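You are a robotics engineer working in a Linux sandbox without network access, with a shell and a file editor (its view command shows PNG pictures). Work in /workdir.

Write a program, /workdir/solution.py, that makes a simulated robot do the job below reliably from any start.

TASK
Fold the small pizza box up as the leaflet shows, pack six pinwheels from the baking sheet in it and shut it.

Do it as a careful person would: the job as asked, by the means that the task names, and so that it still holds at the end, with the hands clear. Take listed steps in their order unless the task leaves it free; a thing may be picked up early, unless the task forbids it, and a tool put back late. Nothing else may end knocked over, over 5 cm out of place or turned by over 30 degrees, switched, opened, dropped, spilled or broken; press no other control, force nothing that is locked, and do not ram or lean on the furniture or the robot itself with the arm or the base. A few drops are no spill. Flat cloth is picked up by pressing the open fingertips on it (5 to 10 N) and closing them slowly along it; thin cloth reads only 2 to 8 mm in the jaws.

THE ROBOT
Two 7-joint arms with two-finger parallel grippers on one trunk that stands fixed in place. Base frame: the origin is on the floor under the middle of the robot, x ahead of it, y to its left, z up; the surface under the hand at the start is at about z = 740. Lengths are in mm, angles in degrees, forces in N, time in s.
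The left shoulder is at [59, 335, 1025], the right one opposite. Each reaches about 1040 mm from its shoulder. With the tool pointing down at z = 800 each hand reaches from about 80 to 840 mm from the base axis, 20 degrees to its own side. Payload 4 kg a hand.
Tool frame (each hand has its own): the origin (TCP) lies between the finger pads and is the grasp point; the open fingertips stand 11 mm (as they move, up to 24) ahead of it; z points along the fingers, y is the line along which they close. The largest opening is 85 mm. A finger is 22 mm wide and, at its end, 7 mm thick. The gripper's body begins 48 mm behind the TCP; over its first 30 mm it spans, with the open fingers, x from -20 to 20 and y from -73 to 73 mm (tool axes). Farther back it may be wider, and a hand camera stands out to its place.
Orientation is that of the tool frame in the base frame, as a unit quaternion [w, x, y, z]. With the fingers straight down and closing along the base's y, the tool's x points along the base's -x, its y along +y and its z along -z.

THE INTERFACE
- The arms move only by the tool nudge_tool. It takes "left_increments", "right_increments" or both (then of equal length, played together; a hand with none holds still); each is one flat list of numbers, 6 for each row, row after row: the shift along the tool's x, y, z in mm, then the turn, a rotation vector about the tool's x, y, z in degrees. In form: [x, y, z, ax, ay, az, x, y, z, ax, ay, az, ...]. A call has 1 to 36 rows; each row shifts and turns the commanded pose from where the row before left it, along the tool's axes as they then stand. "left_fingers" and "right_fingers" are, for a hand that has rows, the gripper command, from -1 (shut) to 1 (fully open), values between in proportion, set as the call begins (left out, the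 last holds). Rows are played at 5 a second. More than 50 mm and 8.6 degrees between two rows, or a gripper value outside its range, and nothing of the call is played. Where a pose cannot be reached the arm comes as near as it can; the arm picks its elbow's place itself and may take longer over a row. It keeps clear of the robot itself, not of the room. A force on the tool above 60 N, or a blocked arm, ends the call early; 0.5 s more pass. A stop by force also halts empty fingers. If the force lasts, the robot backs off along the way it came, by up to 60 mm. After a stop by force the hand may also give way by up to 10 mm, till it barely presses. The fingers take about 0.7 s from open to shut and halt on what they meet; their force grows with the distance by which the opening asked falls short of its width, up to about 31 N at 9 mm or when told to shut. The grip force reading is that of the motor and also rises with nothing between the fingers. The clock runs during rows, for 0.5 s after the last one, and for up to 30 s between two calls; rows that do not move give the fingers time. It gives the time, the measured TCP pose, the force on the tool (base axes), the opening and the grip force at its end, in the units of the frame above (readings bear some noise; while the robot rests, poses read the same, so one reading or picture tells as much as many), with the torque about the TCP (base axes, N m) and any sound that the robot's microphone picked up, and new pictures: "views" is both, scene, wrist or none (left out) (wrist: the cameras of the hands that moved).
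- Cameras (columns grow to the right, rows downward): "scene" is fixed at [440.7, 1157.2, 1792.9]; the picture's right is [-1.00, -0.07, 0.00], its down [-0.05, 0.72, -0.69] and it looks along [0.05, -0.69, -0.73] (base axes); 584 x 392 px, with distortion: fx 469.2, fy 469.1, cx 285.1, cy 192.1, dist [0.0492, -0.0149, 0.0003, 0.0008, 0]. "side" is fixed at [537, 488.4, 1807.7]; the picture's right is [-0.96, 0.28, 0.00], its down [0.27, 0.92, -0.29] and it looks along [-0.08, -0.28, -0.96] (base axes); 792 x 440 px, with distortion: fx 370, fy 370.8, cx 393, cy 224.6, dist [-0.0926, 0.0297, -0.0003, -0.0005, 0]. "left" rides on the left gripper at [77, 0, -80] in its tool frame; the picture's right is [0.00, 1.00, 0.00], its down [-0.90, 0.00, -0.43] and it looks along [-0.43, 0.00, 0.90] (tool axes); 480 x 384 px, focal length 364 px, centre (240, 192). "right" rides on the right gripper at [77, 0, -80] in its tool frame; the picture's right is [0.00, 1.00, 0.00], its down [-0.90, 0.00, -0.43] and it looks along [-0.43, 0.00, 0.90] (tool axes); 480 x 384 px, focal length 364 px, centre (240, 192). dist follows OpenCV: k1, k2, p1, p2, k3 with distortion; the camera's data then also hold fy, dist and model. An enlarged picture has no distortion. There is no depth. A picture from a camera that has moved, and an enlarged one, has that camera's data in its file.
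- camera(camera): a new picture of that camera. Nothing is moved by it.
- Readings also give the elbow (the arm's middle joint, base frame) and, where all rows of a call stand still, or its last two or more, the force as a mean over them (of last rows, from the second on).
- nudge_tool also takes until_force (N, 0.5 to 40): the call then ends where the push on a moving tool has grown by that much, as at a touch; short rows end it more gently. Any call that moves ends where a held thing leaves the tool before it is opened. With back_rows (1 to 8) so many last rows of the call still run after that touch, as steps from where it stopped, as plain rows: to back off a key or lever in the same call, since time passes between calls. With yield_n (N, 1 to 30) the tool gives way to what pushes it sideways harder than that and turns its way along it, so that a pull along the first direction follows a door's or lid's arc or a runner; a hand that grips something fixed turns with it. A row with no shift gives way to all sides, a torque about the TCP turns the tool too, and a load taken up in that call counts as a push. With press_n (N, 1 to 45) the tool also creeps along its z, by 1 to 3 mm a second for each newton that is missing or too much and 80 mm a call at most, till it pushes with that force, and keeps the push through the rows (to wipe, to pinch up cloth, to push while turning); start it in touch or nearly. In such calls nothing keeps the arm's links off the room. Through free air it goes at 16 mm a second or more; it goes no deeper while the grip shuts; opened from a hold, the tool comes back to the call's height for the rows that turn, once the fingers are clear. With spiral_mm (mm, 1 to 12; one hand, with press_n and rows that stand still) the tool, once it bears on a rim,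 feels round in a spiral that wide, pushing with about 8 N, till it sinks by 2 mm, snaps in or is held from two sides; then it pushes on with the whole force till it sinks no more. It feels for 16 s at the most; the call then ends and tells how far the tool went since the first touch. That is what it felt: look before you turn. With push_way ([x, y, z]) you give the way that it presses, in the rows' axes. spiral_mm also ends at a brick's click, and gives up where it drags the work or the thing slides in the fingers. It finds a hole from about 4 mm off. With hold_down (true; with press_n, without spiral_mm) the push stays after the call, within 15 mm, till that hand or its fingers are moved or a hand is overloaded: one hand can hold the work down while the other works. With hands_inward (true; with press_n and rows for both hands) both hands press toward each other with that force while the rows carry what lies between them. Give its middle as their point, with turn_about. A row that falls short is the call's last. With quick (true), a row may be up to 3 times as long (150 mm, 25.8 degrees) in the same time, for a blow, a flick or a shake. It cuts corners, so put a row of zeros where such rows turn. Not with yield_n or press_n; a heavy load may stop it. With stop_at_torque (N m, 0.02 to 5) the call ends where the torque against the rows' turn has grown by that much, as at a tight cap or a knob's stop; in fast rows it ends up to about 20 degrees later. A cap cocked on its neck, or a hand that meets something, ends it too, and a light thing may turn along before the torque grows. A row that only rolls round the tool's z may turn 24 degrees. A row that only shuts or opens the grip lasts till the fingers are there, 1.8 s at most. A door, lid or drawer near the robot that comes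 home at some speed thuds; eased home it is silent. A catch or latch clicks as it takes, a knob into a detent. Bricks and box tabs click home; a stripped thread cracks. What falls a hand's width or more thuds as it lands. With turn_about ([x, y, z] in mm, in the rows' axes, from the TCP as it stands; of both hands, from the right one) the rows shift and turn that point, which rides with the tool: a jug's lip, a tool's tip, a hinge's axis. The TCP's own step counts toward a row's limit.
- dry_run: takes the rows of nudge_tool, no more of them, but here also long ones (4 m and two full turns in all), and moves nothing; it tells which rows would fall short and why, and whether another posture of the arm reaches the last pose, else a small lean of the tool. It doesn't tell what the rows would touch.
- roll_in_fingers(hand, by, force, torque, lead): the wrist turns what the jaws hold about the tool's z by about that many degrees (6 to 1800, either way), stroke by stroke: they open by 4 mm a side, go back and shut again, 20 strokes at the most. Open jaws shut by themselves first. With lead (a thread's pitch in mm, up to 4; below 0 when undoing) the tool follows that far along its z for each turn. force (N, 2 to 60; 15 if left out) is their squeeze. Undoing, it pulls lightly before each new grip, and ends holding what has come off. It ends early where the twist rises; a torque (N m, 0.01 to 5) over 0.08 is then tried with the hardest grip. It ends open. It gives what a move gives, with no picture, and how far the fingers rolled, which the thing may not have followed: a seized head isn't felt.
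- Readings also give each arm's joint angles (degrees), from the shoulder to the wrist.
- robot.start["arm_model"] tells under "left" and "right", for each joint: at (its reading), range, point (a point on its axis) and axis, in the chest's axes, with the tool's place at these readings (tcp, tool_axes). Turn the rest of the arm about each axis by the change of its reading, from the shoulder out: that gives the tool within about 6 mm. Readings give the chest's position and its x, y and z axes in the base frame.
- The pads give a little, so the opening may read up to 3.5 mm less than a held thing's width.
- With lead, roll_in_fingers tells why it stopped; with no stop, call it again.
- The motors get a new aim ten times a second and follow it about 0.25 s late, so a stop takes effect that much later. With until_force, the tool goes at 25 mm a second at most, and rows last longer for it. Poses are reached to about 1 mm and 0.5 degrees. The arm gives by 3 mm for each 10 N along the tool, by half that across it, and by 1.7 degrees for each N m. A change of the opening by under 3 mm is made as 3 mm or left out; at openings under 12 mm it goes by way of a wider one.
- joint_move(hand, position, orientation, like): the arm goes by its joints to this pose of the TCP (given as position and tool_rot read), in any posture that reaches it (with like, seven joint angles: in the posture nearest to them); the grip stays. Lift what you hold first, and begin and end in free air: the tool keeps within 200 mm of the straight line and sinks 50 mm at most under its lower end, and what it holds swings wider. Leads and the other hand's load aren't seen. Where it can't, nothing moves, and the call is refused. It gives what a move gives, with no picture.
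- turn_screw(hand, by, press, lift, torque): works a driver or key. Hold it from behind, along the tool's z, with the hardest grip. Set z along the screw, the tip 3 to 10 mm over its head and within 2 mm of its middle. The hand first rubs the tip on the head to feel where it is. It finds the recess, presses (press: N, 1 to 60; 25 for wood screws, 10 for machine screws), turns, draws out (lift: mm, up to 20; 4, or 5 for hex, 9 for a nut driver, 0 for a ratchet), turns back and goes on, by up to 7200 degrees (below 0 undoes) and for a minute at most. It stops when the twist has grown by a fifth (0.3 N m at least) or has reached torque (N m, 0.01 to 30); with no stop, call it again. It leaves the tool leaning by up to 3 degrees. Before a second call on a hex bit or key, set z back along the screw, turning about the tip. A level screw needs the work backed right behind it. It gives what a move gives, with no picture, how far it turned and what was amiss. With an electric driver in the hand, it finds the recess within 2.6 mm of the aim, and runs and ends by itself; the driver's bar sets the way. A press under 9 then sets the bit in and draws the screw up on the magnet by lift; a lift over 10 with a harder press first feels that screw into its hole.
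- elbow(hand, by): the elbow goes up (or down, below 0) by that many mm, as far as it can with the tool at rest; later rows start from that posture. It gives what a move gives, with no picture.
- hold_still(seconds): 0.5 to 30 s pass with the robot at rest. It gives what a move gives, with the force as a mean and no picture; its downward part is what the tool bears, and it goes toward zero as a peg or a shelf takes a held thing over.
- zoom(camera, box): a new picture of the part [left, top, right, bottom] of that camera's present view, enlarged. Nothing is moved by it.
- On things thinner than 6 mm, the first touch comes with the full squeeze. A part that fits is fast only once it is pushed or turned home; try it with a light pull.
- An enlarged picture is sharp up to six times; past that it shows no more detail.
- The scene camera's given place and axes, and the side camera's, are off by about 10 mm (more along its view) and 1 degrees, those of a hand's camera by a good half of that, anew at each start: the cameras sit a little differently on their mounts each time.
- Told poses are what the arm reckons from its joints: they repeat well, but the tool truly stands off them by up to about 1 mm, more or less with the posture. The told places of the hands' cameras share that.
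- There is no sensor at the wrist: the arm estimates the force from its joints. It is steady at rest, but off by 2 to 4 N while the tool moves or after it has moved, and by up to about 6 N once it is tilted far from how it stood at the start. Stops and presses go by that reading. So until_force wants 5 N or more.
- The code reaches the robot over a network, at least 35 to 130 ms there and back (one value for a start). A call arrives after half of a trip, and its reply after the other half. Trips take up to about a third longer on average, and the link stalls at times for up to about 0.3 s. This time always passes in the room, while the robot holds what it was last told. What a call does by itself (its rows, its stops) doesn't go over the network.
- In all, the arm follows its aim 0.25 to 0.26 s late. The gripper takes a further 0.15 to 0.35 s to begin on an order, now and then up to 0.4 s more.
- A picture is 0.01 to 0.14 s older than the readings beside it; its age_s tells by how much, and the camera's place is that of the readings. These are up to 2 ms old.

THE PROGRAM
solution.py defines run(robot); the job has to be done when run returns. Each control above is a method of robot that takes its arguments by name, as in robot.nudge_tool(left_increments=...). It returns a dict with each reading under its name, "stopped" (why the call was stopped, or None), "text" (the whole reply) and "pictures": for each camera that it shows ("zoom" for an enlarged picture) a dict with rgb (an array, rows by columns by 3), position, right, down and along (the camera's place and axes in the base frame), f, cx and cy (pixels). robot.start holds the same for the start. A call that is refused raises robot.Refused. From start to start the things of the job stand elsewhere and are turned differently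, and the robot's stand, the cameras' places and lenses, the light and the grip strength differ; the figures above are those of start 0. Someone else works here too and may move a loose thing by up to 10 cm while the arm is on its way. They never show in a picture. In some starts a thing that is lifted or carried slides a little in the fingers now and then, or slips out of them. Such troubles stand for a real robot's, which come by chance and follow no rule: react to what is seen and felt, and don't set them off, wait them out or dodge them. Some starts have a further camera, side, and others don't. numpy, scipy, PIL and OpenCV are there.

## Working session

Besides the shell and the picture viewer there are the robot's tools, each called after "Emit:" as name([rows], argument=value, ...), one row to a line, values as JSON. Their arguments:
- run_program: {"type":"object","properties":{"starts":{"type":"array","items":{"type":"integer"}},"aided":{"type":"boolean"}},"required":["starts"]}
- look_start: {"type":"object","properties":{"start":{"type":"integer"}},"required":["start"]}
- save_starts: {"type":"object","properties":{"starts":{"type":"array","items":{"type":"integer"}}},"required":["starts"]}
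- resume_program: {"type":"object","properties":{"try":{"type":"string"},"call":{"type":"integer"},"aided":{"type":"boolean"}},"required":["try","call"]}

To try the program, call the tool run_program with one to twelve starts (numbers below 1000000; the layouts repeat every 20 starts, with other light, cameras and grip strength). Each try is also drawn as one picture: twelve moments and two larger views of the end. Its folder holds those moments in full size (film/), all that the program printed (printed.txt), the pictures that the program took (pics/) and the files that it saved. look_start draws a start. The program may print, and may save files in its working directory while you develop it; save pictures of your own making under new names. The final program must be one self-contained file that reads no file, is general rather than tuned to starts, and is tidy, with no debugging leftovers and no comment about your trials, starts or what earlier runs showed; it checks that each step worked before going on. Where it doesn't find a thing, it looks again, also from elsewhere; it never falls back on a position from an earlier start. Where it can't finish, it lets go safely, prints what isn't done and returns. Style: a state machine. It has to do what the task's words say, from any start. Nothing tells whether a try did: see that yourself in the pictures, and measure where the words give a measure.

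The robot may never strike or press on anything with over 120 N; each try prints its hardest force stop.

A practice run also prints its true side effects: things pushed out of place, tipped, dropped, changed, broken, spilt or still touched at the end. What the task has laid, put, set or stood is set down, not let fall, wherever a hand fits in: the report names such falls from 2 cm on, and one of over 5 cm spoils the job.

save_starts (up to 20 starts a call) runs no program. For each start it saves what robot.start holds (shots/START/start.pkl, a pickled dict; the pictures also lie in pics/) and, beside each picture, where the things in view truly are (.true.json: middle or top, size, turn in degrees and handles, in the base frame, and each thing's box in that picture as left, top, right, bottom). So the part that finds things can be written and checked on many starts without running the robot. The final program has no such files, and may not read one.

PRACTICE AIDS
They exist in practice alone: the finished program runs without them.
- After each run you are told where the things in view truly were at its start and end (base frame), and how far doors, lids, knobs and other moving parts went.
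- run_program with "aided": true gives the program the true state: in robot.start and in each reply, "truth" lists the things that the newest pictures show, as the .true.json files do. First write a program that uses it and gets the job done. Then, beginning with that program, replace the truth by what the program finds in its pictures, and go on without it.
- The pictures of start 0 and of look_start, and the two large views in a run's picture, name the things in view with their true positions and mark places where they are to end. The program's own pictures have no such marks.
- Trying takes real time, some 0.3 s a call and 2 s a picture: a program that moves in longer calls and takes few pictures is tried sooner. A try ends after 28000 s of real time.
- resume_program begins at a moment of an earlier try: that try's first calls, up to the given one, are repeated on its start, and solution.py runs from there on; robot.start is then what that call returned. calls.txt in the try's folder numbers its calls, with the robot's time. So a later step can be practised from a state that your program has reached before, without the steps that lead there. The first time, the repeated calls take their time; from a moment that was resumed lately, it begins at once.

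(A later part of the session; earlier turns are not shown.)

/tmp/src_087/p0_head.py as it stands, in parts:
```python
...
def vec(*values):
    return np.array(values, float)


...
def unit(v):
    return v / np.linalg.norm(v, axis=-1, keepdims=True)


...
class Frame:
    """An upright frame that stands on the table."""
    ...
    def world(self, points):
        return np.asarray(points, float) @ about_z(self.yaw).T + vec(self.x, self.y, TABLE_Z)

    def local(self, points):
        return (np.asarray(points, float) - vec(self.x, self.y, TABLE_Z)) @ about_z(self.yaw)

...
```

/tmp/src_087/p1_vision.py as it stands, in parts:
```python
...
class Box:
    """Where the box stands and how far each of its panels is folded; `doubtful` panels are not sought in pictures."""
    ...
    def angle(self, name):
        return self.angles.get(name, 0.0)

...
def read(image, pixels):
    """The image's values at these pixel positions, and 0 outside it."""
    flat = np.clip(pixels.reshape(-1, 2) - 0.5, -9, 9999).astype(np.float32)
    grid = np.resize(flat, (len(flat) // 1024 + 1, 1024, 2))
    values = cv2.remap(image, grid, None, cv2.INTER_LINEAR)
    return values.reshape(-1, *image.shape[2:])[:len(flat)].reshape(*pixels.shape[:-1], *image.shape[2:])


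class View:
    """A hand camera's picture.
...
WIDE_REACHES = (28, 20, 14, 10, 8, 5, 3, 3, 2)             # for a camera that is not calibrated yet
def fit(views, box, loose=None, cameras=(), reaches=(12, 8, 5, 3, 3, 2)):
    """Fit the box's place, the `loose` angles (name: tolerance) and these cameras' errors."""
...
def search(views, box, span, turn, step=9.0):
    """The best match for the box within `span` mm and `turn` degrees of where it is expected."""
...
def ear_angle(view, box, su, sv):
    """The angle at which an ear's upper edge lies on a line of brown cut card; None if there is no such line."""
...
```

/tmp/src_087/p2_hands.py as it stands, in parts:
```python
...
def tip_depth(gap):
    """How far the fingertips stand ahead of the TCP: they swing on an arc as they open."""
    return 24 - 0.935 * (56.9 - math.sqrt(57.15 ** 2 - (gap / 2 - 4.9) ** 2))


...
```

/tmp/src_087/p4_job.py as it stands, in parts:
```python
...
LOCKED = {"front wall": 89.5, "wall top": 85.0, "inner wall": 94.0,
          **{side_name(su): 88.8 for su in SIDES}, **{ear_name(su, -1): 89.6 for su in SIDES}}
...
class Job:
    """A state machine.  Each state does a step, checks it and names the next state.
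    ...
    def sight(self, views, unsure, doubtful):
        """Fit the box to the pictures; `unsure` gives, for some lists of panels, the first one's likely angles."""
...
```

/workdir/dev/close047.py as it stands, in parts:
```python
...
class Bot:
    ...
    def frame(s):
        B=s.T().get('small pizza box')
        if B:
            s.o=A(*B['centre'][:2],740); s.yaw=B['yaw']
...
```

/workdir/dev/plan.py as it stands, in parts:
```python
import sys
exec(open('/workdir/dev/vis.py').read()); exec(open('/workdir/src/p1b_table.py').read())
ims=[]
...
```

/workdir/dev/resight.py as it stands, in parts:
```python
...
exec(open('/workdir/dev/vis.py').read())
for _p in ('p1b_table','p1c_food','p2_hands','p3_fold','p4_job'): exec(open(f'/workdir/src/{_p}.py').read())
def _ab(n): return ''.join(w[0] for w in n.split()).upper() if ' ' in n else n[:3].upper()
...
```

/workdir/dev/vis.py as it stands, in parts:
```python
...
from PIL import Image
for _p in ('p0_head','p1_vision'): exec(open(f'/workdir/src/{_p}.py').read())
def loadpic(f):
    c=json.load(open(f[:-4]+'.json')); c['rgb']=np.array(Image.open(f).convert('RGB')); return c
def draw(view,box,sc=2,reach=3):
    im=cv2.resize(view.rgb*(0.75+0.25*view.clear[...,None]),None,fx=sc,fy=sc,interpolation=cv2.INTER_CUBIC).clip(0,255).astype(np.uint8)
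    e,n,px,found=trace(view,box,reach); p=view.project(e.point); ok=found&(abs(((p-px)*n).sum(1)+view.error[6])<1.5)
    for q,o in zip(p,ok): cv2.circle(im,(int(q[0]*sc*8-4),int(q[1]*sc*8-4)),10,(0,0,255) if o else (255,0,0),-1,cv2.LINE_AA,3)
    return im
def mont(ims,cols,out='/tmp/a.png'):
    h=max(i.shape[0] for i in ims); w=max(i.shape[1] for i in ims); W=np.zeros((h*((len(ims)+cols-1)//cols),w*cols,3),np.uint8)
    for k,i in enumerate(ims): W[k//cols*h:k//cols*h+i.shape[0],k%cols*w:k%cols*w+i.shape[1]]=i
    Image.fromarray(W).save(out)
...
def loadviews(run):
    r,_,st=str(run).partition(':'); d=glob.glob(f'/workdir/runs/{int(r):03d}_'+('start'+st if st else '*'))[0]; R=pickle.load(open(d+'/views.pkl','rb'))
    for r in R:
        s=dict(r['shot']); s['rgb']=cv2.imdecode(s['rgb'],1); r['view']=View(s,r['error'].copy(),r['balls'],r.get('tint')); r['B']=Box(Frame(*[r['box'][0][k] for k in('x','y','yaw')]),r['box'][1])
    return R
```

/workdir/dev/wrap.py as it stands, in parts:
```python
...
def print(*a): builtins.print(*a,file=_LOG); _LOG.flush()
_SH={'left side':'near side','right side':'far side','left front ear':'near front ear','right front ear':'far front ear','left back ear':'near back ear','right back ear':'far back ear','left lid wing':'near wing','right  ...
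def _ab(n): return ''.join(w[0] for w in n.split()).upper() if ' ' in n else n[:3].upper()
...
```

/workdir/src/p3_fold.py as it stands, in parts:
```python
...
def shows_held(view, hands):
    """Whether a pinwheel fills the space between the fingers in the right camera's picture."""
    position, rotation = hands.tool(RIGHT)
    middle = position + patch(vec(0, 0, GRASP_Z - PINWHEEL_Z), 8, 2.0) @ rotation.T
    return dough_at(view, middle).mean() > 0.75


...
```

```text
truly, at the start (base frame, mm): small pizza box middle [378.0, 111.0, 741.0], turned -3.0 degrees; pinwheel middle [485.0, -287.0, 755.0], turned -52.0 degrees; small pizza box inside top [378.0, 112.0, 743.0], turned -3.0 degrees; pinwheel middle [430.0, -346.0, 755.0], turned 58.0 degrees; pinwheel middle [427.0, -235.0, 755.0], turned 142.0 degrees; pinwheel middle [539.0, -228.0, 755.0], turned 55.0 degrees; pinwheel middle [373.0, -294.0, 755.0], turned 2.0 degrees; pinwheel middle [481.0, -176.0, 755.0], turned -63.0 degrees; small pizza box right side middle [499.0, 104.0, 741.0], turned to 0.0 degrees (shut 90.0, open 0.0); small pizza box right front ear middle [491.0, -23.0, 741.0], turned to -0.0 degrees (shut 90.0, open 0.0); baking sheet middle [456.0, -261.0, 744.0], turned -42.0 degrees; small pizza box front wall middle [370.0, -15.0, 741.0], turned to -0.0 degrees (shut 90.0, open 0.0); small pizza box wall top middle [369.0, -43.0, 741.0], turned to -0.0 degrees (shut 90.0, open 0.0); small pizza box inner wall middle [367.0, -71.0, 741.0], turned to 0.0 degrees (shut 90.0, open 0.0); small pizza box right back ear middle [506.0, 229.0, 741.0], turned to 0.0 degrees (shut 90.0, open 0.0); small pizza box back wall middle [385.0, 237.0, 741.0], turned to -0.0 degrees (shut 90.0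, open 0.0)
truly, at the end (base frame, mm): small pizza box middle [453.0, 118.0, 741.0], turned -3.0 degrees; pinwheel middle [509.0, 155.0, 754.0], turned -62.0 degrees; small pizza box inside top [453.0, 120.0, 743.0], turned -3.0 degrees; pinwheel middle [453.0, 158.0, 754.0], turned 55.0 degrees; pinwheel middle [397.0, 160.0, 754.0], turned 142.0 degrees; pinwheel middle [503.0, 87.0, 754.0], turned -52.0 degrees; pinwheel middle [449.0, 89.0, 754.0], turned 2.0 degrees; pinwheel middle [396.0, 91.0, 754.0], turned 59.0 degrees; baking sheet middle [456.0, -261.0, 744.0], turned -42.0 degrees; small pizza box wall top middle [448.0, 19.0, 791.0], turned to 87.7 degrees (shut 90.0, open 0.0); small pizza box front wall middle [448.0, 16.0, 766.0], turned to 89.4 degrees (shut 90.0, open 0.0); small pizza box left front ear middle [381.0, 23.0, 766.0], turned to 89.6 degrees (shut 90.0, open 0.0); small pizza box inner wall middle [449.0, 23.0, 767.0], turned to 91.4 degrees (shut 90.0, open 0.0); small pizza box lid flap middle [449.0, 27.0, 764.0], turned to 87.9 degrees (shut 90.0, open 0.0); small pizza box right front ear middle [516.0, 16.0, 766.0], turned to 89.6 degrees (shut 90.0, open 0.0); small pizza box back wall middle [458.0, 220.0, 766.0], turned to 89.7 degrees (shut 90.0, open 0.0)
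truly, parts that move: small pizza box right side turns from 90 (shut) to 0 (open) degrees: 0 at the start, 0 to 141.9 on the way, 89.4 at the end; small pizza box right front ear turns from 90 (shut) to 0 (open) degrees: -0 at the start, -16.1 to 135.9 on the way, 89.6 at the end; small pizza box front wall turns from 90 (shut) to 0 (open) degrees: -0 at the start, -0.1 to 90.6 on the way, 89.4 at the end; small pizza box wall top turns from 90 (shut) to 0 (open) degrees: -0 at the start, -0 to 100.6 on the way, 87.7 at the end; small pizza box inner wall turns from 90 (shut) to 0 (open) degrees: 0 at the start, -0.3 to 112 on the way, 91.4 at the end; small pizza box right back ear turns from 90 (shut) to 0 (open) degrees: 0 at the start, -16.1 to 147 on the way, 89.6 at the end; small pizza box back wall turns from 90 (shut) to 0 (open) degrees: -0 at the start, -0 to 90.3 on the way, 89.7 at the end; small pizza box left side turns from 90 (shut) to 0 (open) degrees: 0 at the start, 0 to 141.6 on the way, 89.4 at the end
The box is folded, packed with six pinwheels and shut.

start 3270: the program ran to its end; ended at 1112 s after 595 calls; force stops 0; side effects: none; picture: runs/088_start3270/film.png
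truly, at the start (base frame, mm): small pizza box middle [487.0, 183.0, 741.0], turned 28.0 degrees; pinwheel middle [350.0, -148.0, 755.0], turned 4.0 degrees; small pizza box inside top [486.0, 184.0, 743.0], turned 28.0 degrees; pinwheel middle [416.0, -294.0, 755.0], turned 69.0 degrees; pinwheel middle [454.0, -189.0, 755.0], turned 15.0 degrees; pinwheel middle [421.0, -116.0, 755.0], turned 122.0 degrees; pinwheel middle [487.0, -262.0, 755.0], turned 125.0 degrees; pinwheel middle [383.0, -221.0, 755.0], turned -152.0 degrees; small pizza box left front ear middle [441.0, 13.0, 741.0], turned to -0.0 degrees (shut 90.0, open 0.0); small pizza box front wall middle [547.0, 72.0, 741.0], turned to -0.0 degrees (shut 90.0, open 0.0); small pizza box wall top middle [560.0, 47.0, 741.0], turned to -0.0 degrees (shut 90.0, open 0.0); small pizza box left side middle [380.0, 125.0, 741.0], turned to 0.0 degrees (shut 90.0, open 0.0); small pizza box inner wall middle [573.0, 23.0, 741.0], turned to 0.0 degrees (shut 90.0, open 0.0); small pizza box right front ear middle [654.0, 128.0, 741.0], turned to -0.0 degrees (shut 90.0, open 0.0); small pizza box left back ear middle [320.0, 236.0, 741.0], turned to 0.0 degrees (shut 90.0, open 0.0); small pizza box right side middle [593.0, 240.0, 741.0], turned to 0.0 degrees (shut 90.0, open 0.0)
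truly, at the end (base frame, mm): small pizza box middle [457.0, 115.0, 741.0], turned 4.0 degrees; pinwheel middle [508.0, 159.0, 754.0], turned 122.0 degrees; small pizza box inside top [457.0, 117.0, 743.0], turned 4.0 degrees; pinwheel middle [454.0, 157.0, 754.0], turned 4.0 degrees; pinwheel middle [398.0, 151.0, 754.0], turned 14.0 degrees; pinwheel middle [514.0, 92.0, 754.0], turned -150.0 degrees; pinwheel middle [459.0, 87.0, 754.0], turned 125.0 degrees; pinwheel middle [405.0, 82.0, 754.0], turned 69.0 degrees; baking sheet middle [418.0, -205.0, 744.0], turned 24.0 degrees; small pizza box wall top middle [464.0, 17.0, 791.0], turned to 89.8 degrees (shut 90.0, open 0.0); small pizza box front wall middle [464.0, 14.0, 766.0], turned to 89.4 degrees (shut 90.0, open 0.0); small pizza box left front ear middle [397.0, 13.0, 766.0], turned to 89.6 degrees (shut 90.0, open 0.0); small pizza box inner wall middle [464.0, 21.0, 766.0], turned to 89.4 degrees (shut 90.0, open 0.0); small pizza box lid flap middle [463.0, 25.0, 764.0], turned to 88.4 degrees (shut 90.0, open 0.0); small pizza box right front ear middle [531.0, 22.0, 766.0], turned to 89.6 degrees (shut 90.0, open 0.0); small pizza box back wall middle [450.0, 217.0, 766.0], turned to 90.0 degrees (shut 90.0, open 0.0)
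truly, parts that move: small pizza box left front ear turns from 90 (shut) to 0 (open) degrees: -0 at the start, -17.7 to 133.4 on the way, 89.6 at the end; small pizza box front wall turns from 90 (shut) to 0 (open) degrees: -0 at the start, -0 to 90.6 on the way, 89.4 at the end; small pizza box wall top turns from 90 (shut) to 0 (open) degrees: -0 at the start, -0 to 98.3 on the way, 89.8 at the end; small pizza box left side turns from 90 (shut) to 0 (open) degrees: 0 at the start, 0 to 142.5 on the way, 89.4 at the end; small pizza box inner wall turns from 90 (shut) to 0 (open) degrees: 0 at the start, -1 to 105.3 on the way, 89.4 at the end; small pizza box right front ear turns from 90 (shut) to 0 (open) degrees: -0 at the start, -10.9 to 135.8 on the way, 89.6 at the end; small pizza box left back ear turns from 90 (shut) to 0 (open) degrees: 0 at the start, -17.7 to 144 on the way, 89.6 at the end; small pizza box right side turns from 90 (shut) to 0 (open) degrees: 0 at the start, 0 to 139.8 on the way, 89.4 at the end
The box is folded, packed with six pinwheels and shut.

start 9917: the program ran to its end; ended at 1000 s after 580 calls; force stops 0; side effects: none; picture: runs/088_start9917/film.png
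truly, at the start (base frame, mm): small pizza box middle [401.0, 255.0, 741.0], turned 2.0 degrees; pinwheel middle [447.0, -149.0, 755.0], turned 122.0 degrees; small pizza box inside top [401.0, 256.0, 743.0], turned 2.0 degrees; pinwheel middle [307.0, -38.0, 755.0], turned 175.0 degrees; pinwheel middle [369.0, -132.0, 755.0], turned -98.0 degrees; pinwheel middle [464.0, -73.0, 755.0], turned 179.0 degrees; pinwheel middle [291.0, -114.0, 755.0], turned 57.0 degrees; pinwheel middle [386.0, -55.0, 755.0], turned 68.0 degrees; small pizza box right front ear middle [526.0, 131.0, 741.0], turned to -0.0 degrees (shut 90.0, open 0.0); small pizza box right side middle [522.0, 258.0, 741.0], turned to 0.0 degrees (shut 90.0, open 0.0); small pizza box front wall middle [405.0, 128.0, 741.0], turned to -0.0 degrees (shut 90.0, open 0.0); pizza box leaflet middle [712.0, 305.0, 873.0], turned -101.0 degrees; small pizza box wall top middle [406.0, 100.0, 741.0], turned to -0.0 degrees (shut 90.0, open 0.0); small pizza box inner wall middle [407.0, 73.0, 741.0], turned to 0.0 degrees (shut 90.0, open 0.0); baking sheet middle [377.0, -93.0, 744.0], turned 78.0 degrees; small pizza box right back ear middle [518.0, 384.0, 741.0], turned to 0.0 degrees (shut 90.0, open 0.0)
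truly, at the end (base frame, mm): small pizza box middle [392.0, 142.0, 741.0], turned -1.0 degrees; pinwheel middle [446.0, 183.0, 754.0], turned 69.0 degrees; small pizza box inside top [392.0, 144.0, 743.0], turned -1.0 degrees; pinwheel middle [390.0, 185.0, 754.0], turned 176.0 degrees; pinwheel middle [335.0, 185.0, 754.0], turned 179.0 degrees; pinwheel middle [446.0, 114.0, 754.0], turned 57.0 degrees; pinwheel middle [389.0, 115.0, 754.0], turned -99.0 degrees; pinwheel middle [334.0, 116.0, 754.0], turned 122.0 degrees; baking sheet middle [377.0, -93.0, 744.0], turned 78.0 degrees; small pizza box wall top middle [391.0, 43.0, 791.0], turned to 87.1 degrees (shut 90.0, open 0.0); small pizza box front wall middle [391.0, 40.0, 766.0], turned to 89.4 degrees (shut 90.0, open 0.0); small pizza box inner wall middle [391.0, 47.0, 767.0], turned to 92.1 degrees (shut 90.0, open 0.0); small pizza box left front ear middle [323.0, 44.0, 766.0], turned to 89.6 degrees (shut 90.0, open 0.0); small pizza box lid flap middle [391.0, 51.0, 765.0], turned to 88.9 degrees (shut 90.0, open 0.0); small pizza box right front ear middle [458.0, 43.0, 766.0], turned to 89.6 degrees (shut 90.0, open 0.0); small pizza box back wall middle [393.0, 243.0, 766.0], turned to 90.2 degrees (shut 90.0, open 0.0)
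truly, parts that move: small pizza box right front ear turns from 90 (shut) to 0 (open) degrees: -0 at the start, -15.9 to 136.4 on the way, 89.6 at the end; small pizza box right side turns from 90 (shut) to 0 (open) degrees: 0 at the start, 0 to 141.8 on the way, 89.1 at the end; small pizza box front wall turns from 90 (shut) to 0 (open) degrees: -0 at the start, -0.1 to 90.6 on the way, 89.4 at the end; small pizza box wall top turns from 90 (shut) to 0 (open) degrees: -0 at the start, -0 to 98.4 on the way, 87.1 at the end; small pizza box inner wall turns from 90 (shut) to 0 (open) degrees: 0 at the start, 0 to 110.7 on the way, 92.1 at the end; small pizza box right back ear turns from 90 (shut) to 0 (open) degrees: 0 at the start, -15.8 to 146.8 on the way, 89.7 at the end; small pizza box back wall turns from 90 (shut) to 0 (open) degrees: -0 at the start, -0 to 90.2 on the way, 90.2 at the end; small pizza box left front ear turns from 90 (shut) to 0 (open) degrees: -0 at the start, -12.2 to 136.6 on the way, 89.6 at the end
The box is folded, packed with six pinwheels and shut.
```

```bash
cd /workdir; ls runs/088_start4205/film | head -30; ls runs/088_start4205/pics | head -150 | tr '\n' ' '; grep -c . runs/088_start4205/calls.txt; grep -h -i -c thud runs/088_*/calls.txt | tr '\n' ' '; sed -n 1,3p runs/088_start4205/calls.txt | cut -c1-200
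```

```text
00_0s.png
01_41s.png
02_78s.png
03_121s.png
04_185s.png
05_269s.png
06_371s.png
07_514s.png
08_709s.png
09_828s.png
10_967s.png
11_1111s.png
000_left.json 000_left.png 000_right.json 000_right.png 000_scene.json 000_scene.png 000_side.json 000_side.png 005_left.json 005_left.png 009_left.json 009_left.png 013_left.json 013_left.png 016_left.json 016_left.png 020_left.json 020_left.png 024_left.json 024_left.png 027_left.json 027_left.png 039_left.json 039_left.png 050_left.json 050_left.png 055_right.json 055_right.png 059_right.json 059_right.png 062_right.json 062_right.png 073_left.json 073_left.png 089_left.json 089_left.png 103_left.json 103_left.png 115_left.json 115_left.png 127_right.json 127_right.png 141_right.json 141_right.png 153_right.json 153_right.png 156_right.json 156_right.png 170_right.json 170_right.png 173_right.json 173_right.png 187_right.json 187_right.png 190_right.json 190_right.png 193_right.json 193_right.png 208_right.json 208_right.png 211_right.json 211_right.png 223_right.json 223_right.png 226_right.json 226_right.png 239_right.json 239_right.png 242_right.json 242_right.png 277_left.json 277_left.png 283_left.json 283_left.png 293_left.json 293_left.png 296_left.json 296_left.png 299_left.json 299_left.png 302_left.json 302_left.png 311_left.json 311_left.png 315_left.json 315_left.png 318_left.json 318_left.png 321_left.json 321_left.png 327_left.json 327_left.png 330_left.json 330_left.png 340_left.json 340_left.png 346_left.json 346_left.png 359_left.json 359_left.png 366_left.json 366_left.png 380_left.json 380_left.png 383_left.json 383_left.png 398_left.json 398_left.png 401_left.json 401_left.png 412_left.json 412_left.png 416_left.json 416_left.png 422_left.json 422_left.png 425_right.json 425_right.png 428_right.json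 428_right.png 448_right.json 448_right.png 452_left.json 452_left.png 455_right.json 455_right.png 462_left.json 462_left.png 465_right.json 465_right.png 468_right.json 468_right.png 481_right.json 481_right.png 486_left.json 486_left.png 489_right.json 489_right.png 496_left.json 496_left.png 499_right.json 499_right.png 502_right.json 502_right.png 507_left.json 507_left.png 510_right.json 510_right.png 513_right.json 513_right.png 632
0 0 0 0 0 0 0 0 0 0 0 0 1 1.4 s joint_move
2 2.6 s joint_move
3 4.0 s nudge_tool
```

View /workdir/runs/088_start4205/film.png

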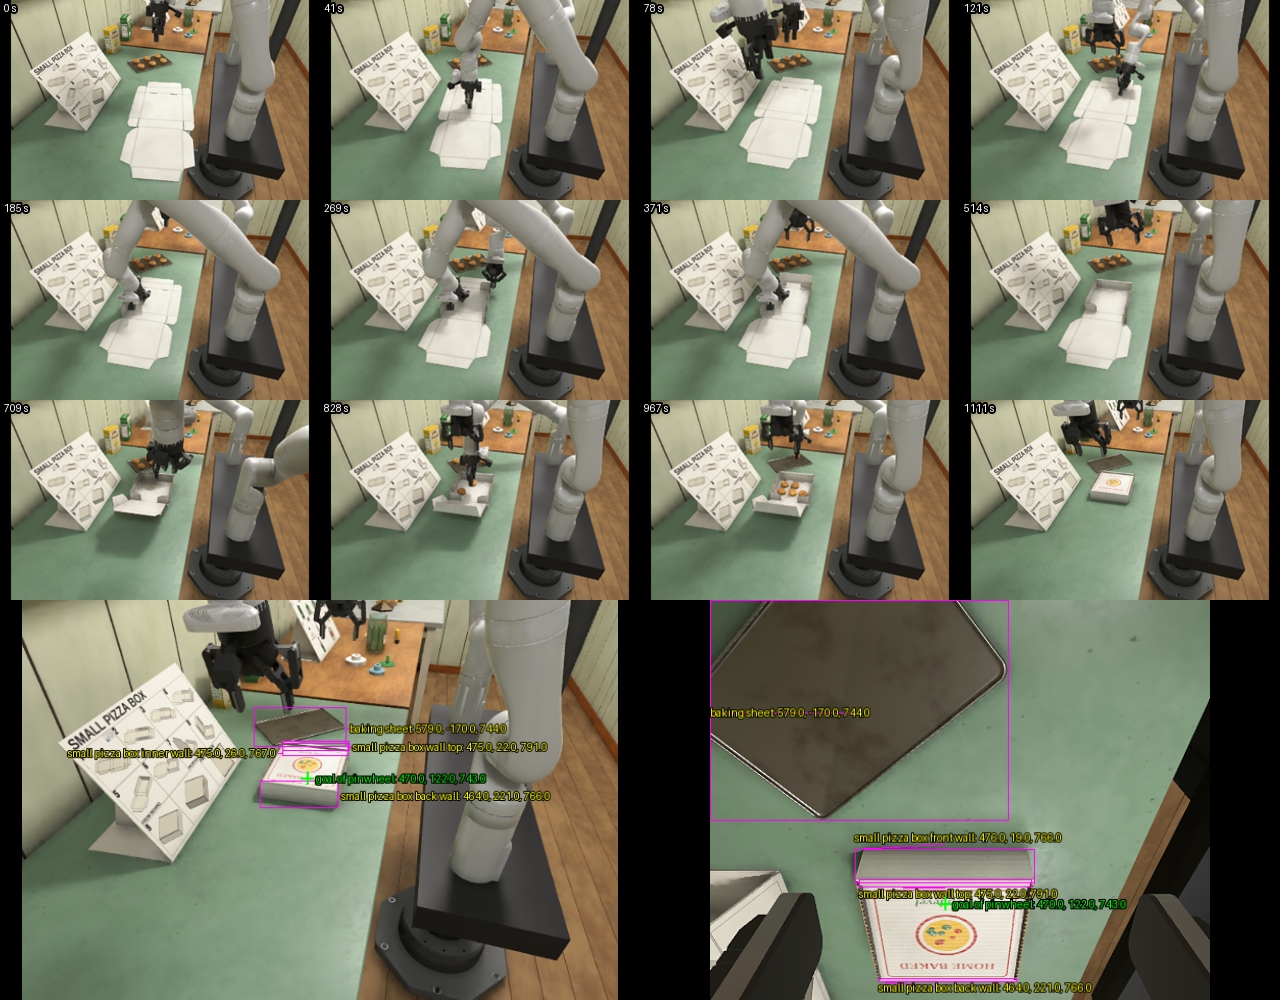

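```bash
cd /workdir && cat > /tmp/v.py <<'E'
exec(open('/workdir/dev/vis.py').read())
mont([loadpic('/workdir/runs/088_start4205/pics/%03d_left.png'%n)['rgb'] for n in (277,283,293,296,299,302)],3)
E
python3 /tmp/v.py; sed -n 275,332p runs/088_start4205/calls.txt | awk '{printf "%s:%s ",$1,substr($4,1,3)}'
```

```text
275:cam 276:nud 277:nud 278:cam 279:nud 280:nud 281:nud 282:nud 283:nud 284:cam 285:nud 286:nud 287:cam 288:nud 289:nud 290:nud 291:hol 292:nud 293:nud 294:nud 295:nud 296:cam 297:nud 298:nud 299:nud 300:nud 301:nud 302:cam 303:nud 304:nud 305:nud 306:nud 307:nud 308:hol 309:nud 310:nud 311:nud 312:nud 313:nud 314:cam 315:nud 316:nud 317:nud 318:nud 319:nud 320:nud 321:cam 322:nud 323:nud 324:nud 325:nud 326:nud 327:hol 328:nud 329:nud 330:nud 331:nud 332:nud 
```

View /tmp/a.png

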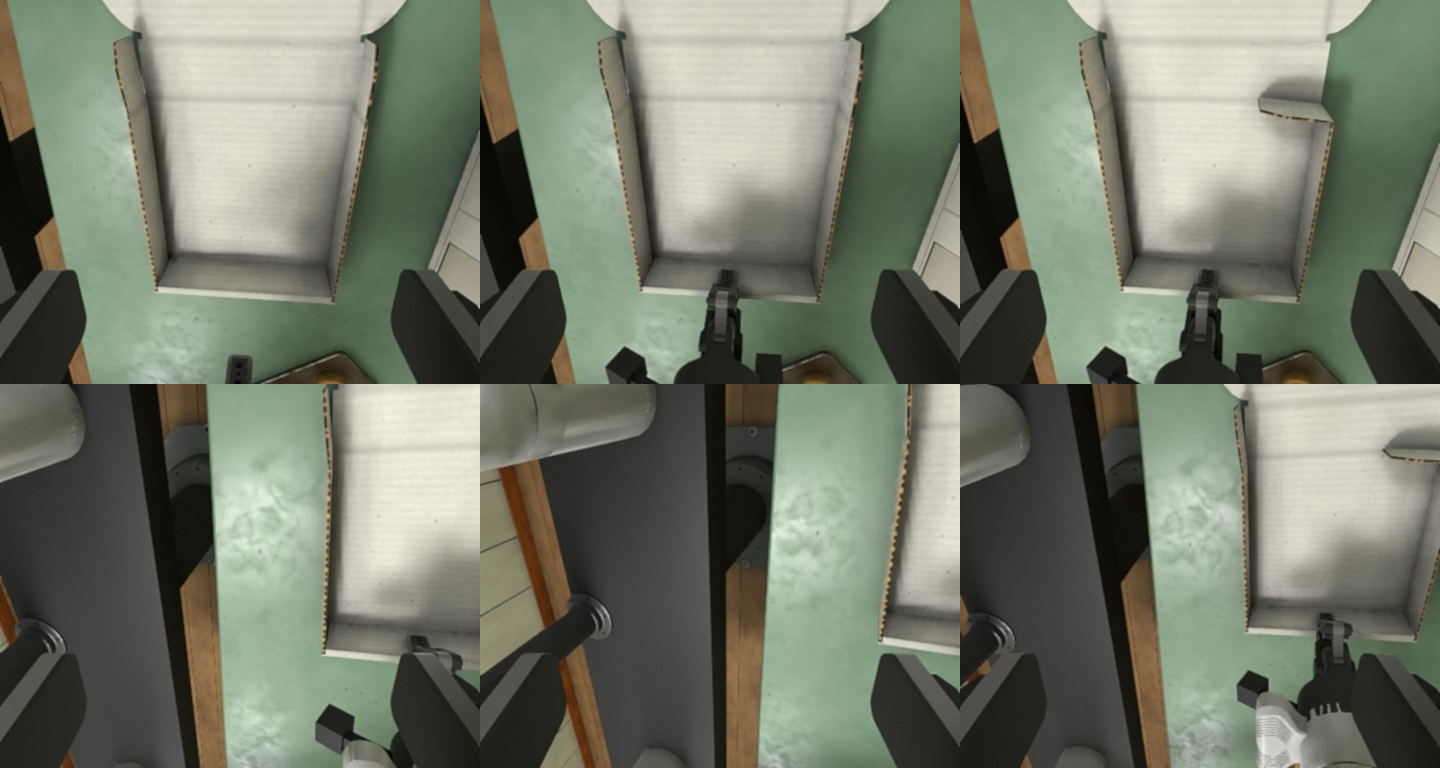

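```bash
cd /workdir && cat > /tmp/r.py <<'E'
exec(open('/workdir/dev/vis.py').read())
for _p in ('p1b_table','p1c_food','p2_hands','p3_fold','p4_job'): exec(open(f'/workdir/src/{_p}.py').read())
D='/workdir/runs/088_start4205/pics/%03d_left.png'
R=loadviews('84:105')
ref=[r for r in R if r['hand']=='left' and r['B'].angle('far back ear')<10 and r['B'].angle('front wall')>80]
print([(r['n']) for r in ref], ref[1]['box'])
def balls(s,gap=85):
    al,dn,ri=[np.array(s[k],float) for k in('along','down','right')]
    x=unit(-0.43*al-0.9*dn); z=unit(0.9*al-0.43*dn); rot=np.column_stack([x,ri,z]); pos=np.array(s['position'])-rot@vec(77,0,-80)
    half,depth=gap/2,tip_depth(gap); parts=[((0,0,-z),48) for z in range(75,311,30)]
    for s in(-1,1): parts+=[((0,s*(half+4),depth-6),14),((0,s*(half+7),depth-22),16),((0,s*(half+14),depth-42),22),((0,s*(30+half/3),-50),28)]
    return [(pos+rot@vec(*a),r) for a,r in parts]
err=np.zeros(7)
def V_(n,tint=None,extra=[]):
    s=loadpic(D%n); return View(s,err,balls(s)+extra,tint)
cal=[V_(n) for n in(9,13,16,20)]
seen=fit(cal,Box(Frame(393,239,10)),cameras=[err],reaches=WIDE_REACHES); print(err.round(2),seen.box.frame,seen.share)
tint=np.median([v.tint for v in cal],axis=0)
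J=Job.__new__(Job); J.box=Box(Frame(470,185,3),ref[1]['B'].angles)
s=J.sight([V_(277,tint)],(),()); print(s.box.frame,s.share,s.spread); J.box=s.box
rb=[(J.box.frame.world(ref[1]['B'].frame.local(m)),r) for m,r in ref[1]['balls'][len(ref[1]['balls'])//2:]]
for n in(283,293):
    v=V_(n,tint,rb); s=J.sight([v],(),['far back ear']); print(n,s.box.frame,s.share,s.spread,{k:round(x,2) for k,x in s.panel_shares.items()}, ear_angle(v,s.box,1,1))
    loose={name: 2.0 for name, angle in J.box.angles.items() if angle and angle != LOCKED.get(name)}
    e=replace(J.box,doubtful=['far back ear'])
    a=fit([v],e,loose,reaches=(12,8,5,8,5,3,3,2)); b=fit([v],search([v],e,135,36),loose,reaches=(12,8,5,8,5,3,3,2)); print(a.box.frame,a.share,b.box.frame,b.share)
    if n==283: J.box=replace(s.box,doubtful=())
mont([draw(v,a.box,1.5),draw(v,b.box,1.5)],2)
E
python3 /tmp/r.py
```

```text
[239, 245] ({'x': np.float64(444.1246265210476), 'y': np.float64(200.44204060767987), 'yaw': np.float64(1.5260880802615338)}, {'far side': 88.8, 'far front ear': 89.6, 'far back ear': np.float64(0.20719939816821367), 'near side': 88.8, 'near front ear': 89.6, 'near back ear': np.float64(-5.699862052089158), 'front wall': 89.5, 'wall top': 85.0, 'inner wall': 94.0})
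[ 0.12  3.32 15.11  0.29  0.07  0.05 -0.11] Frame(x=np.float64(393.1144280436414), y=np.float64(239.38355520212846), yaw=np.float64(10.144310374677191)) 1.0
Frame(x=np.float64(462.95855191272454), y=np.float64(210.2427728703901), yaw=np.float64(4.382415174976326)) 0.6903225806451613 0.3058623048004396
283 Frame(x=np.float64(463.25604136494815), y=np.float64(211.99493004677674), yaw=np.float64(4.242187324495984)) 0.609375 0.36690008340764746 {'wall top': np.float64(0.87), 'near side': np.float64(0.0), 'near back ear': np.float64(0.56), 'far side': np.float64(1.0)} 0
Frame(x=np.float64(463.2459215749209), y=np.float64(211.9943594986836), yaw=np.float64(4.243788516534593)) 0.609375 Frame(x=np.float64(371.73620271716106), y=np.float64(271.4032887699635), yaw=np.float64(-0.0411284885035261)) 0.5568181818181818
293 Frame(x=np.float64(463.7386318482355), y=np.float64(211.66573149758358), yaw=np.float64(4.097168187115832)) 0.6062992125984252 0.3649135317036665 {'wall top': np.float64(0.91), 'near side': np.float64(0.0), 'near back ear': np.float64(0.56), 'far side': np.float64(0.97)} 84
Frame(x=np.float64(463.73797403434014), y=np.float64(211.66918551572468), yaw=np.float64(4.099943134197254)) 0.6062992125984252 Frame(x=np.float64(371.80708873160944), y=np.float64(271.3963925106009), yaw=np.float64(-0.025793156889945365)) 0.5681818181818182
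```

View /tmp/a.png

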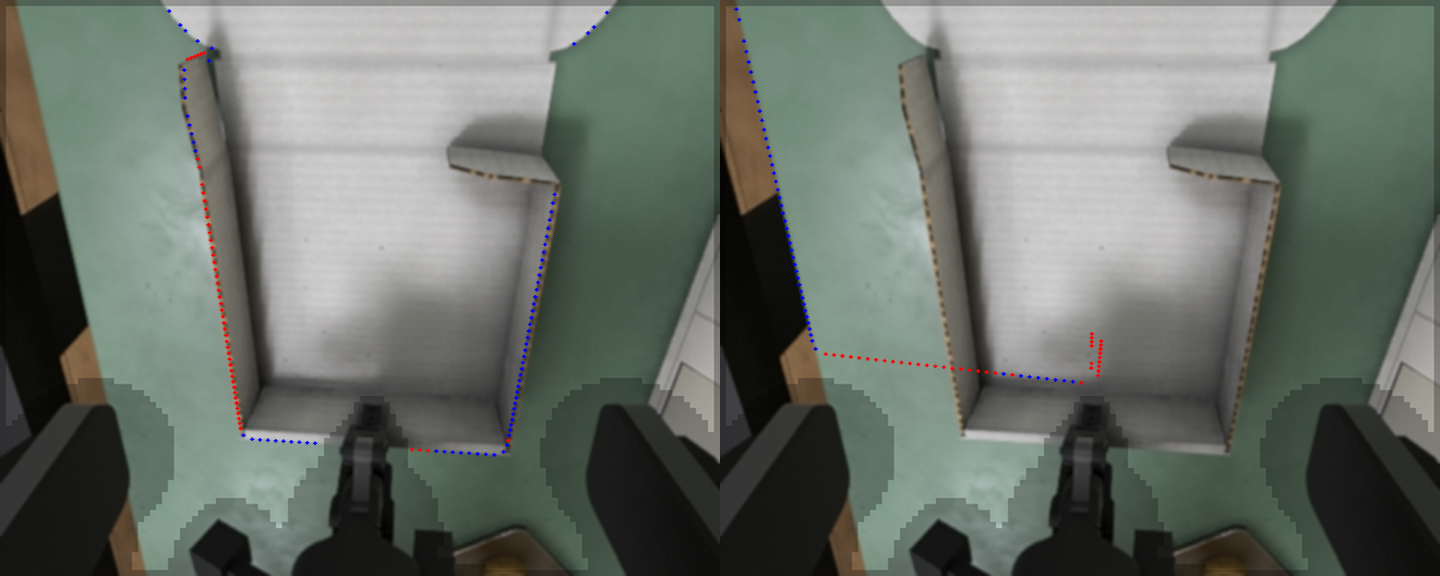

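```bash
cd /workdir && python3 - <<'E'
import glob,re,numpy as np
from collections import defaultdict
S=defaultdict(list)
for d in sorted(glob.glob('runs/08[467]_*')):
    st=None
    for l in open(d+'/log.txt'):
        if l.startswith('=='): st=l.split()[1]
        m=re.search(r' v(\d+) c\d+ (\w) (\S+) (\S+)',l)
        if m: S[st,m.group(2)].append((float(m.group(3)),d[-3:]+':'+m.group(1)))
for k,v in S.items():
    v.sort(); print(k,len(v),'med %.2f'%np.median([x[0] for x in v]),v[:5])
E
grep -h 'cal ' runs/08[467]_*/log.txt | awk -F'[][]' '{print $2}' | awk '{printf "%.0f ",$3}'
```

```text
('place_blank', 'l') 85 med 1.00 [(0.92, '115:6'), (0.97, '118:7'), (0.98, '115:7'), (0.99, '115:9'), (1.0, '102:10')]
('fold_sides', 'l') 74 med 0.99 [(0.92, '112:13'), (0.93, '104:11'), (0.95, '104:12'), (0.95, '113:13'), (0.95, '120:14')]
('fold_sides', 'r') 74 med 0.99 [(0.93, '105:18'), (0.93, '106:17'), (0.93, '113:17'), (0.93, '124:16'), (0.94, '104:16')]
('fold_front_ears', 'r') 105 med 0.95 [(0.85, '130:22'), (0.85, '130:23'), (0.86, '110:34'), (0.87, '110:33'), (0.88, '110:22')]
('lift_front_wall', 'r') 118 med 0.91 [(0.84, '124:28'), (0.85, '110:42'), (0.85, '130:29'), (0.87, '110:36'), (0.87, '110:44')]
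('lift_front_wall', 'l') 2 med 0.94 [(0.93, '104:38'), (0.94, '102:45')]
('fold_back_ears', 'l') 121 med 0.93 [(0.64, '124:31'), (0.67, '124:30'), (0.67, '124:32'), (0.68, '124:33'), (0.71, '124:29')]
('fold_back_wall', 'l') 48 med 0.92 [(0.84, '123:36'), (0.86, '103:36'), (0.86, '119:36'), (0.87, '114:36'), (0.88, '118:35')]
('fold_lid_edges', 'l') 149 med 0.87 [(0.75, '114:42'), (0.76, '109:43'), (0.76, '119:42'), (0.77, '106:45'), (0.77, '108:45')]
('pack', 'l') 316 med 0.84 [(0.66, '114:68'), (0.66, '114:74'), (0.68, '117:70'), (0.69, '114:70'), (0.69, '114:76')]
('shut_wings', 'l') 24 med 0.84 [(0.62, '120:81'), (0.75, '130:82'), (0.76, '119:80'), (0.79, '110:95'), (0.81, '105:83')]
('inspect_wings', 'r') 24 med 0.97 [(0.91, '118:81'), (0.92, '102:105'), (0.92, '130:83'), (0.94, '110:96'), (0.95, '124:83')]
('fold_front_ears', 'l') 2 med 0.94 [(0.94, '110:25'), (0.95, '110:30')]
-4 -8 -9 10 -2 0 -3 0 5 1 -4 -2 -3 6 -4 -6 -6 -0 10 -8 -2 -0 -4 -7 2 5 6 3 -1 0 2 10 0 2 -2 11 -4 -9 1 -2 1 -6 7 -4 -5 -6 9 -2 
```

```bash
cd /workdir && cat > /tmp/v.py <<'E'
exec(open('/workdir/dev/vis.py').read())
for _p in ('p1b_table','p1c_food','p2_hands','p3_fold','p4_job'): exec(open(f'/workdir/src/{_p}.py').read())
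ims=[]
for run,i in(('86:124',31),('87:114',68),('87:120',81),('87:117',70),('87:114',42),('87:130',82)):
    r=loadviews(run)[i]; J=Job.__new__(Job); J.box=r['B']; s=J.sight([r['view']],r.get('unsure',()),())
    print(run,i,round(s.share,2),r['error'].round(1),{k:round(float(x),2) for k,x in s.panel_shares.items()})
    ims.append(draw(r['view'],s.box,1.25))
mont(ims,3)
E
python3 /tmp/v.py
```

```text
86:124 31 0.58 [-1.8  7.1  6.1  0.5  0.2  0.4 -0.2] {'wall top': 0.91, 'near side': 0.05, 'near back ear': 0.61, 'near wing': 1.0, 'far side': 1.0, 'far back ear': 0.06}
87:114 68 0.66 [-1.6  3.8 -0.9 -0.   0.1  0.4 -0.2] {'wall top': 1.0, 'back wall': 0.78, 'near side': 0.08, 'near back ear': 0.46, 'near wing': 0.62, 'far side': 1.0, 'far back ear': 0.75, 'far wing': 0.96}
87:120 81 0.62 [-0.2  0.8  1.3  0.4 -0.  -0.3 -0.1] {'back wall': 0.94, 'flap': 0.49, 'near side': 0.6, 'near back ear': 0.54, 'near wing': 0.54, 'far side': 1.0, 'far back ear': 0.75, 'far wing': 0.56}
87:117 70 0.68 [-3.2 -0.1 -2.  -0.1  0.4  0.  -0.2] {'wall top': 0.6, 'back wall': 0.83, 'near side': 0.26, 'near back ear': 0.5, 'near wing': 0.62, 'far side': 0.97, 'far back ear': 0.75, 'far wing': 1.0}
87:114 42 0.75 [-1.6  3.8 -0.9 -0.   0.1  0.4 -0.2] {'back wall': 0.72, 'flap': 0.81, 'near side': 0.38, 'near back ear': 0.43, 'near wing': 0.68, 'far side': 1.0, 'far back ear': 0.74, 'far wing': 0.98}
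87:130 82 0.75 [ 2.3  1.7  9.1  0.4  0.  -0.8 -0.2] {'back wall': 0.5, 'flap': 1.0, 'near side': 1.0, 'near back ear': 0.62, 'near wing': 0.54, 'far side': 1.0, 'far back ear': 0.75, 'far wing': 0.56}
```

View /tmp/a.png

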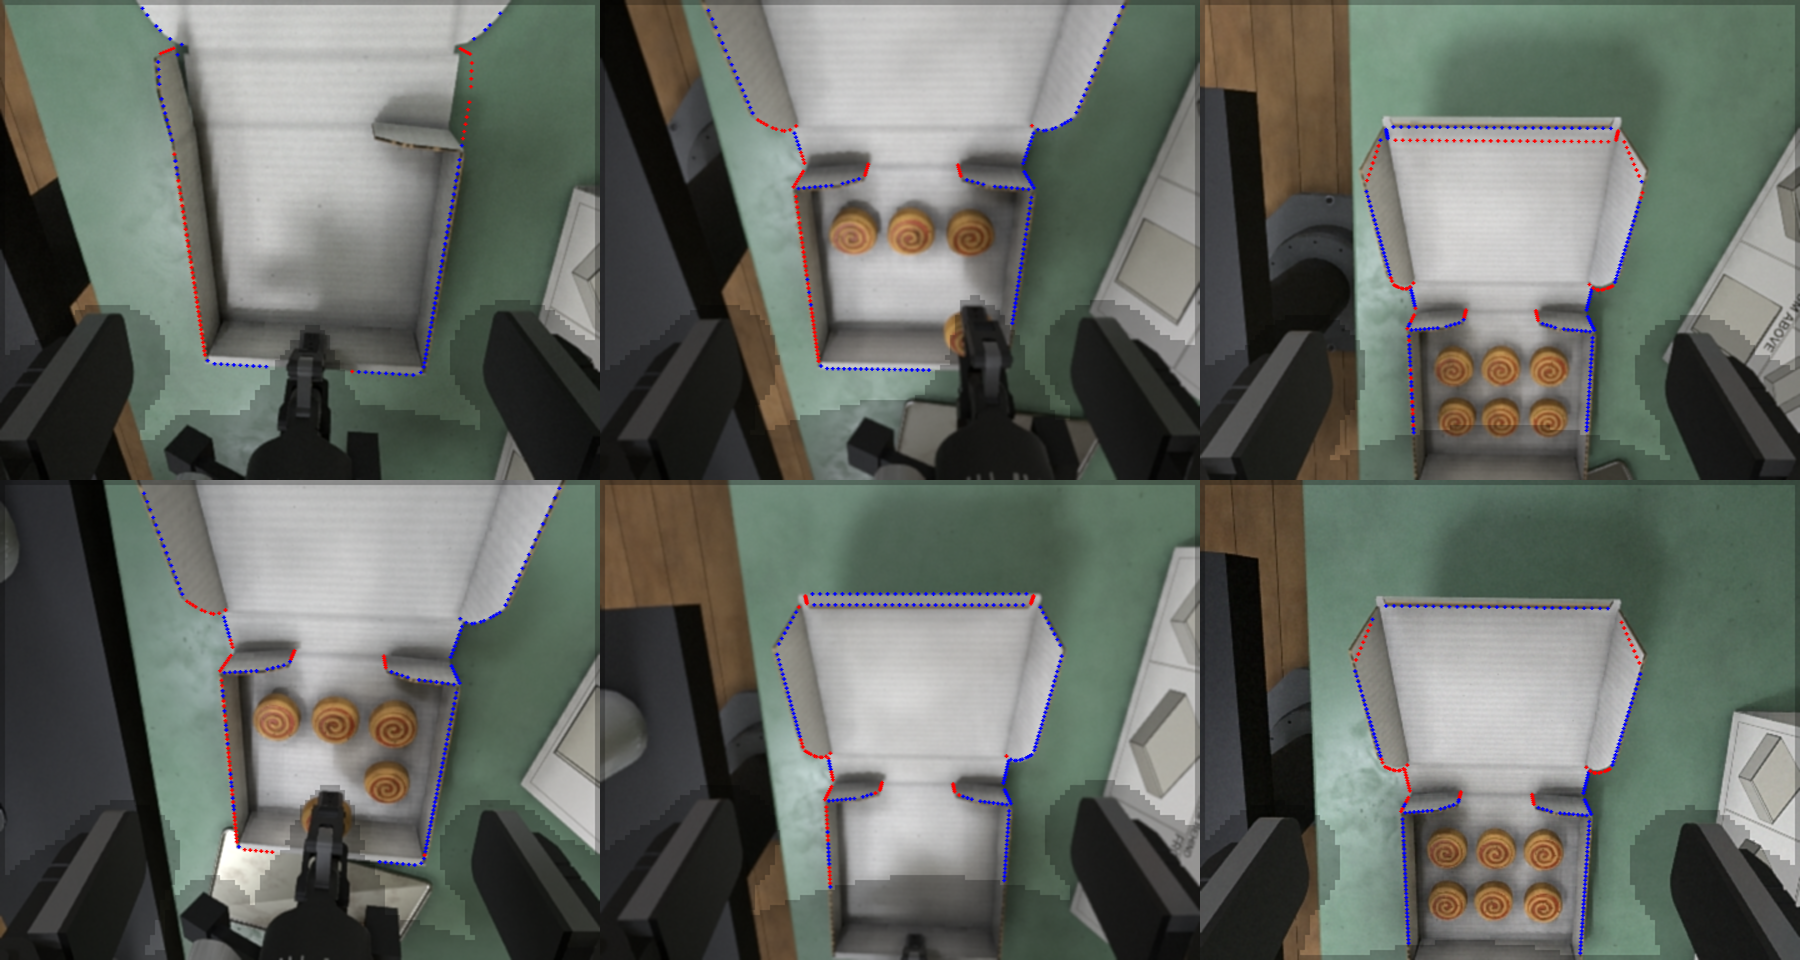

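```bash
cd /workdir && python3 - <<'E'
import glob,re,numpy as np
from collections import defaultdict
S=defaultdict(list)
for d in sorted(glob.glob('runs/08[467]_*')):
    st=None
    for l in open(d+'/log.txt'):
        if l.startswith('=='): st=l.split()[1]
        m=re.search(r' v(\d+) c\d+ (\w) (\S+) (\S+)',l)
        if m:
            for n,a,b in re.findall(r'(\w+)=(-?\d+)/(-?\d+)',l):
                if abs(int(a)-int(b))>4: S[st,n].append('%s:%s %s/%s'%(d[-3:],m.group(1),a,b))
            x=re.search(r'd\((\S+) (\S+) (\S+)\)',l)
            if x and max(abs(int(x.group(1))),abs(int(x.group(2))))>2: S[st,'d'].append('%s:%s %s'%(d[-3:],m.group(1),x.group(0)))
for k,v in S.items(): print(k,len(v),v[:7])
E
```

```text
('fold_sides', 'd') 9 ['102:20 d(-3 0 -0)', '102:21 d(-3 1 -0)', '107:13 d(-3 -0 -0)', '107:14 d(-3 0 0)', '110:14 d(3 -0 -0)', '119:11 d(2 -5 -0)', '119:12 d(2 -4 -0)']
('fold_sides', 'NS') 1 ['102:22 9/17']
('fold_front_ears', 'd') 1 ['102:27 d(-3 1 -0)']
('lift_front_wall', 'd') 3 ['102:31 d(-3 0 0)', '102:47 d(-3 0 -0)', '112:29 d(-0 3 -0)']
('fold_back_ears', 'WT') 121 ['102:54 85/92', '102:55 85/92', '102:56 85/92', '102:57 85/92', '102:58 85/92', '103:31 85/92', '103:32 85/92']
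('fold_back_ears', 'IW') 93 ['102:54 94/87', '102:55 94/88', '102:56 94/88', '102:57 94/88', '102:58 94/88', '103:31 94/88', '103:32 94/89']
('fold_back_wall', 'WT') 25 ['102:59 85/91', '103:36 85/91', '105:38 85/90', '105:39 85/90', '106:38 85/91', '106:39 85/90', '107:33 85/90']
('fold_back_wall', 'IW') 20 ['102:59 94/88', '103:36 94/89', '105:38 94/89', '106:38 94/88', '108:37 94/88', '111:36 94/89', '112:35 94/88']
('inspect_wings', 'd') 2 ['102:105 d(-1 3 -1)', '110:96 d(-3 1 0)']
('pack', 'FLA') 57 ['103:44 60/66', '103:50 60/66', '103:56 60/66', '103:62 60/66', '103:68 60/66', '103:74 60/66', '103:80 60/66']
('shut_wings', 'FLA') 8 ['103:81 60/66', '104:102 58/67', '107:78 57/66', '108:83 62/67', '109:82 59/67', '124:82 57/65', '121:81 62/67']
('fold_back_wall', 'd') 5 ['104:56 d(3 -0 1)', '104:57 d(3 0 -0)', '110:50 d(3 0 -0)', '119:35 d(2 -3 0)', '123:36 d(3 0 -0)']
('fold_front_ears', 'NFE') 21 ['105:20 98/79', '106:19 98/80', '110:21 94/78', '110:22 8/78', '110:23 8/78', '110:26 94/78', '110:27 8/78']
('fold_lid_edges', 'WT') 49 ['105:40 85/90', '105:41 85/90', '105:42 85/90', '105:43 85/90', '105:44 85/90', '105:45 85/90', '106:40 85/90']
('place_blank', 'd') 5 ['110:8 d(3 -0 0)', '110:10 d(3 -0 -0)', '118:6 d(-1 -3 0)', '119:6 d(1 -4 -0)', '119:7 d(1 -4 -1)']
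('fold_lid_edges', 'd') 10 ['110:54 d(3 -0 -0)', '118:39 d(-1 -3 0)', '118:40 d(-1 -3 0)', '118:41 d(-1 -3 0)', '119:37 d(0 -4 -1)', '119:38 d(-1 -3 -1)', '119:39 d(-1 -4 -1)']
('pack', 'd') 15 ['110:62 d(3 -0 0)', '118:47 d(-0 -3 0)', '119:43 d(2 -4 -1)', '119:47 d(3 -3 -0)', '119:49 d(2 -4 -0)', '119:53 d(2 -3 -1)', '119:55 d(2 -4 -1)']
('inspect_wings', 'FLA') 1 ['110:96 75/69']
('inspect_wings', 'FW') 1 ['110:96 92/87']
('fold_sides', 'FS') 1 ['112:13 14/19']
('fold_front_ears', 'FFE') 12 ['122:23 -2/78', '124:20 0/81', '114:21 -4/79', '115:23 0/80', '116:22 -4/79', '117:20 0/81', '118:21 -2/79']
('fold_back_ears', 'FBE') 12 ['122:34 -2/85', '124:31 0/85', '114:32 -4/86', '115:34 -2/88', '116:33 -2/86', '117:31 -2/86', '118:32 0/86']
('fold_back_ears', 'NBE') 4 ['122:36 -2/85', '124:33 -4/84', '114:34 0/85', '118:34 -6/85']
('pack', 'WT') 39 ['117:42 85/90', '117:46 85/90', '117:48 85/90', '117:52 85/90', '117:54 85/90', '117:58 85/90', '117:60 85/90']
('shut_wings', 'WT') 3 ['117:79 85/90', '121:81 85/90', '130:82 85/90']
('fold_back_ears', 'd') 4 ['119:30 d(3 -3 0)', '119:31 d(3 -3 -1)', '119:32 d(2 -3 -0)', '119:34 d(2 -3 0)']
('shut_wings', 'd') 1 ['119:80 d(0 -4 -1)']
('shut_wings', 'NW') 1 ['120:81 78/70']
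('inspect_wings', 'NW') 1 ['121:82 93/87']
('pack', 'IW') 13 ['130:45 94/89', '130:49 94/89', '130:51 94/89', '130:55 94/89', '130:57 94/89', '130:61 94/89', '130:63 94/89']
('shut_wings', 'IW') 1 ['130:82 94/89']
('shut_wings', 'FW') 1 ['130:82 71/66']
```

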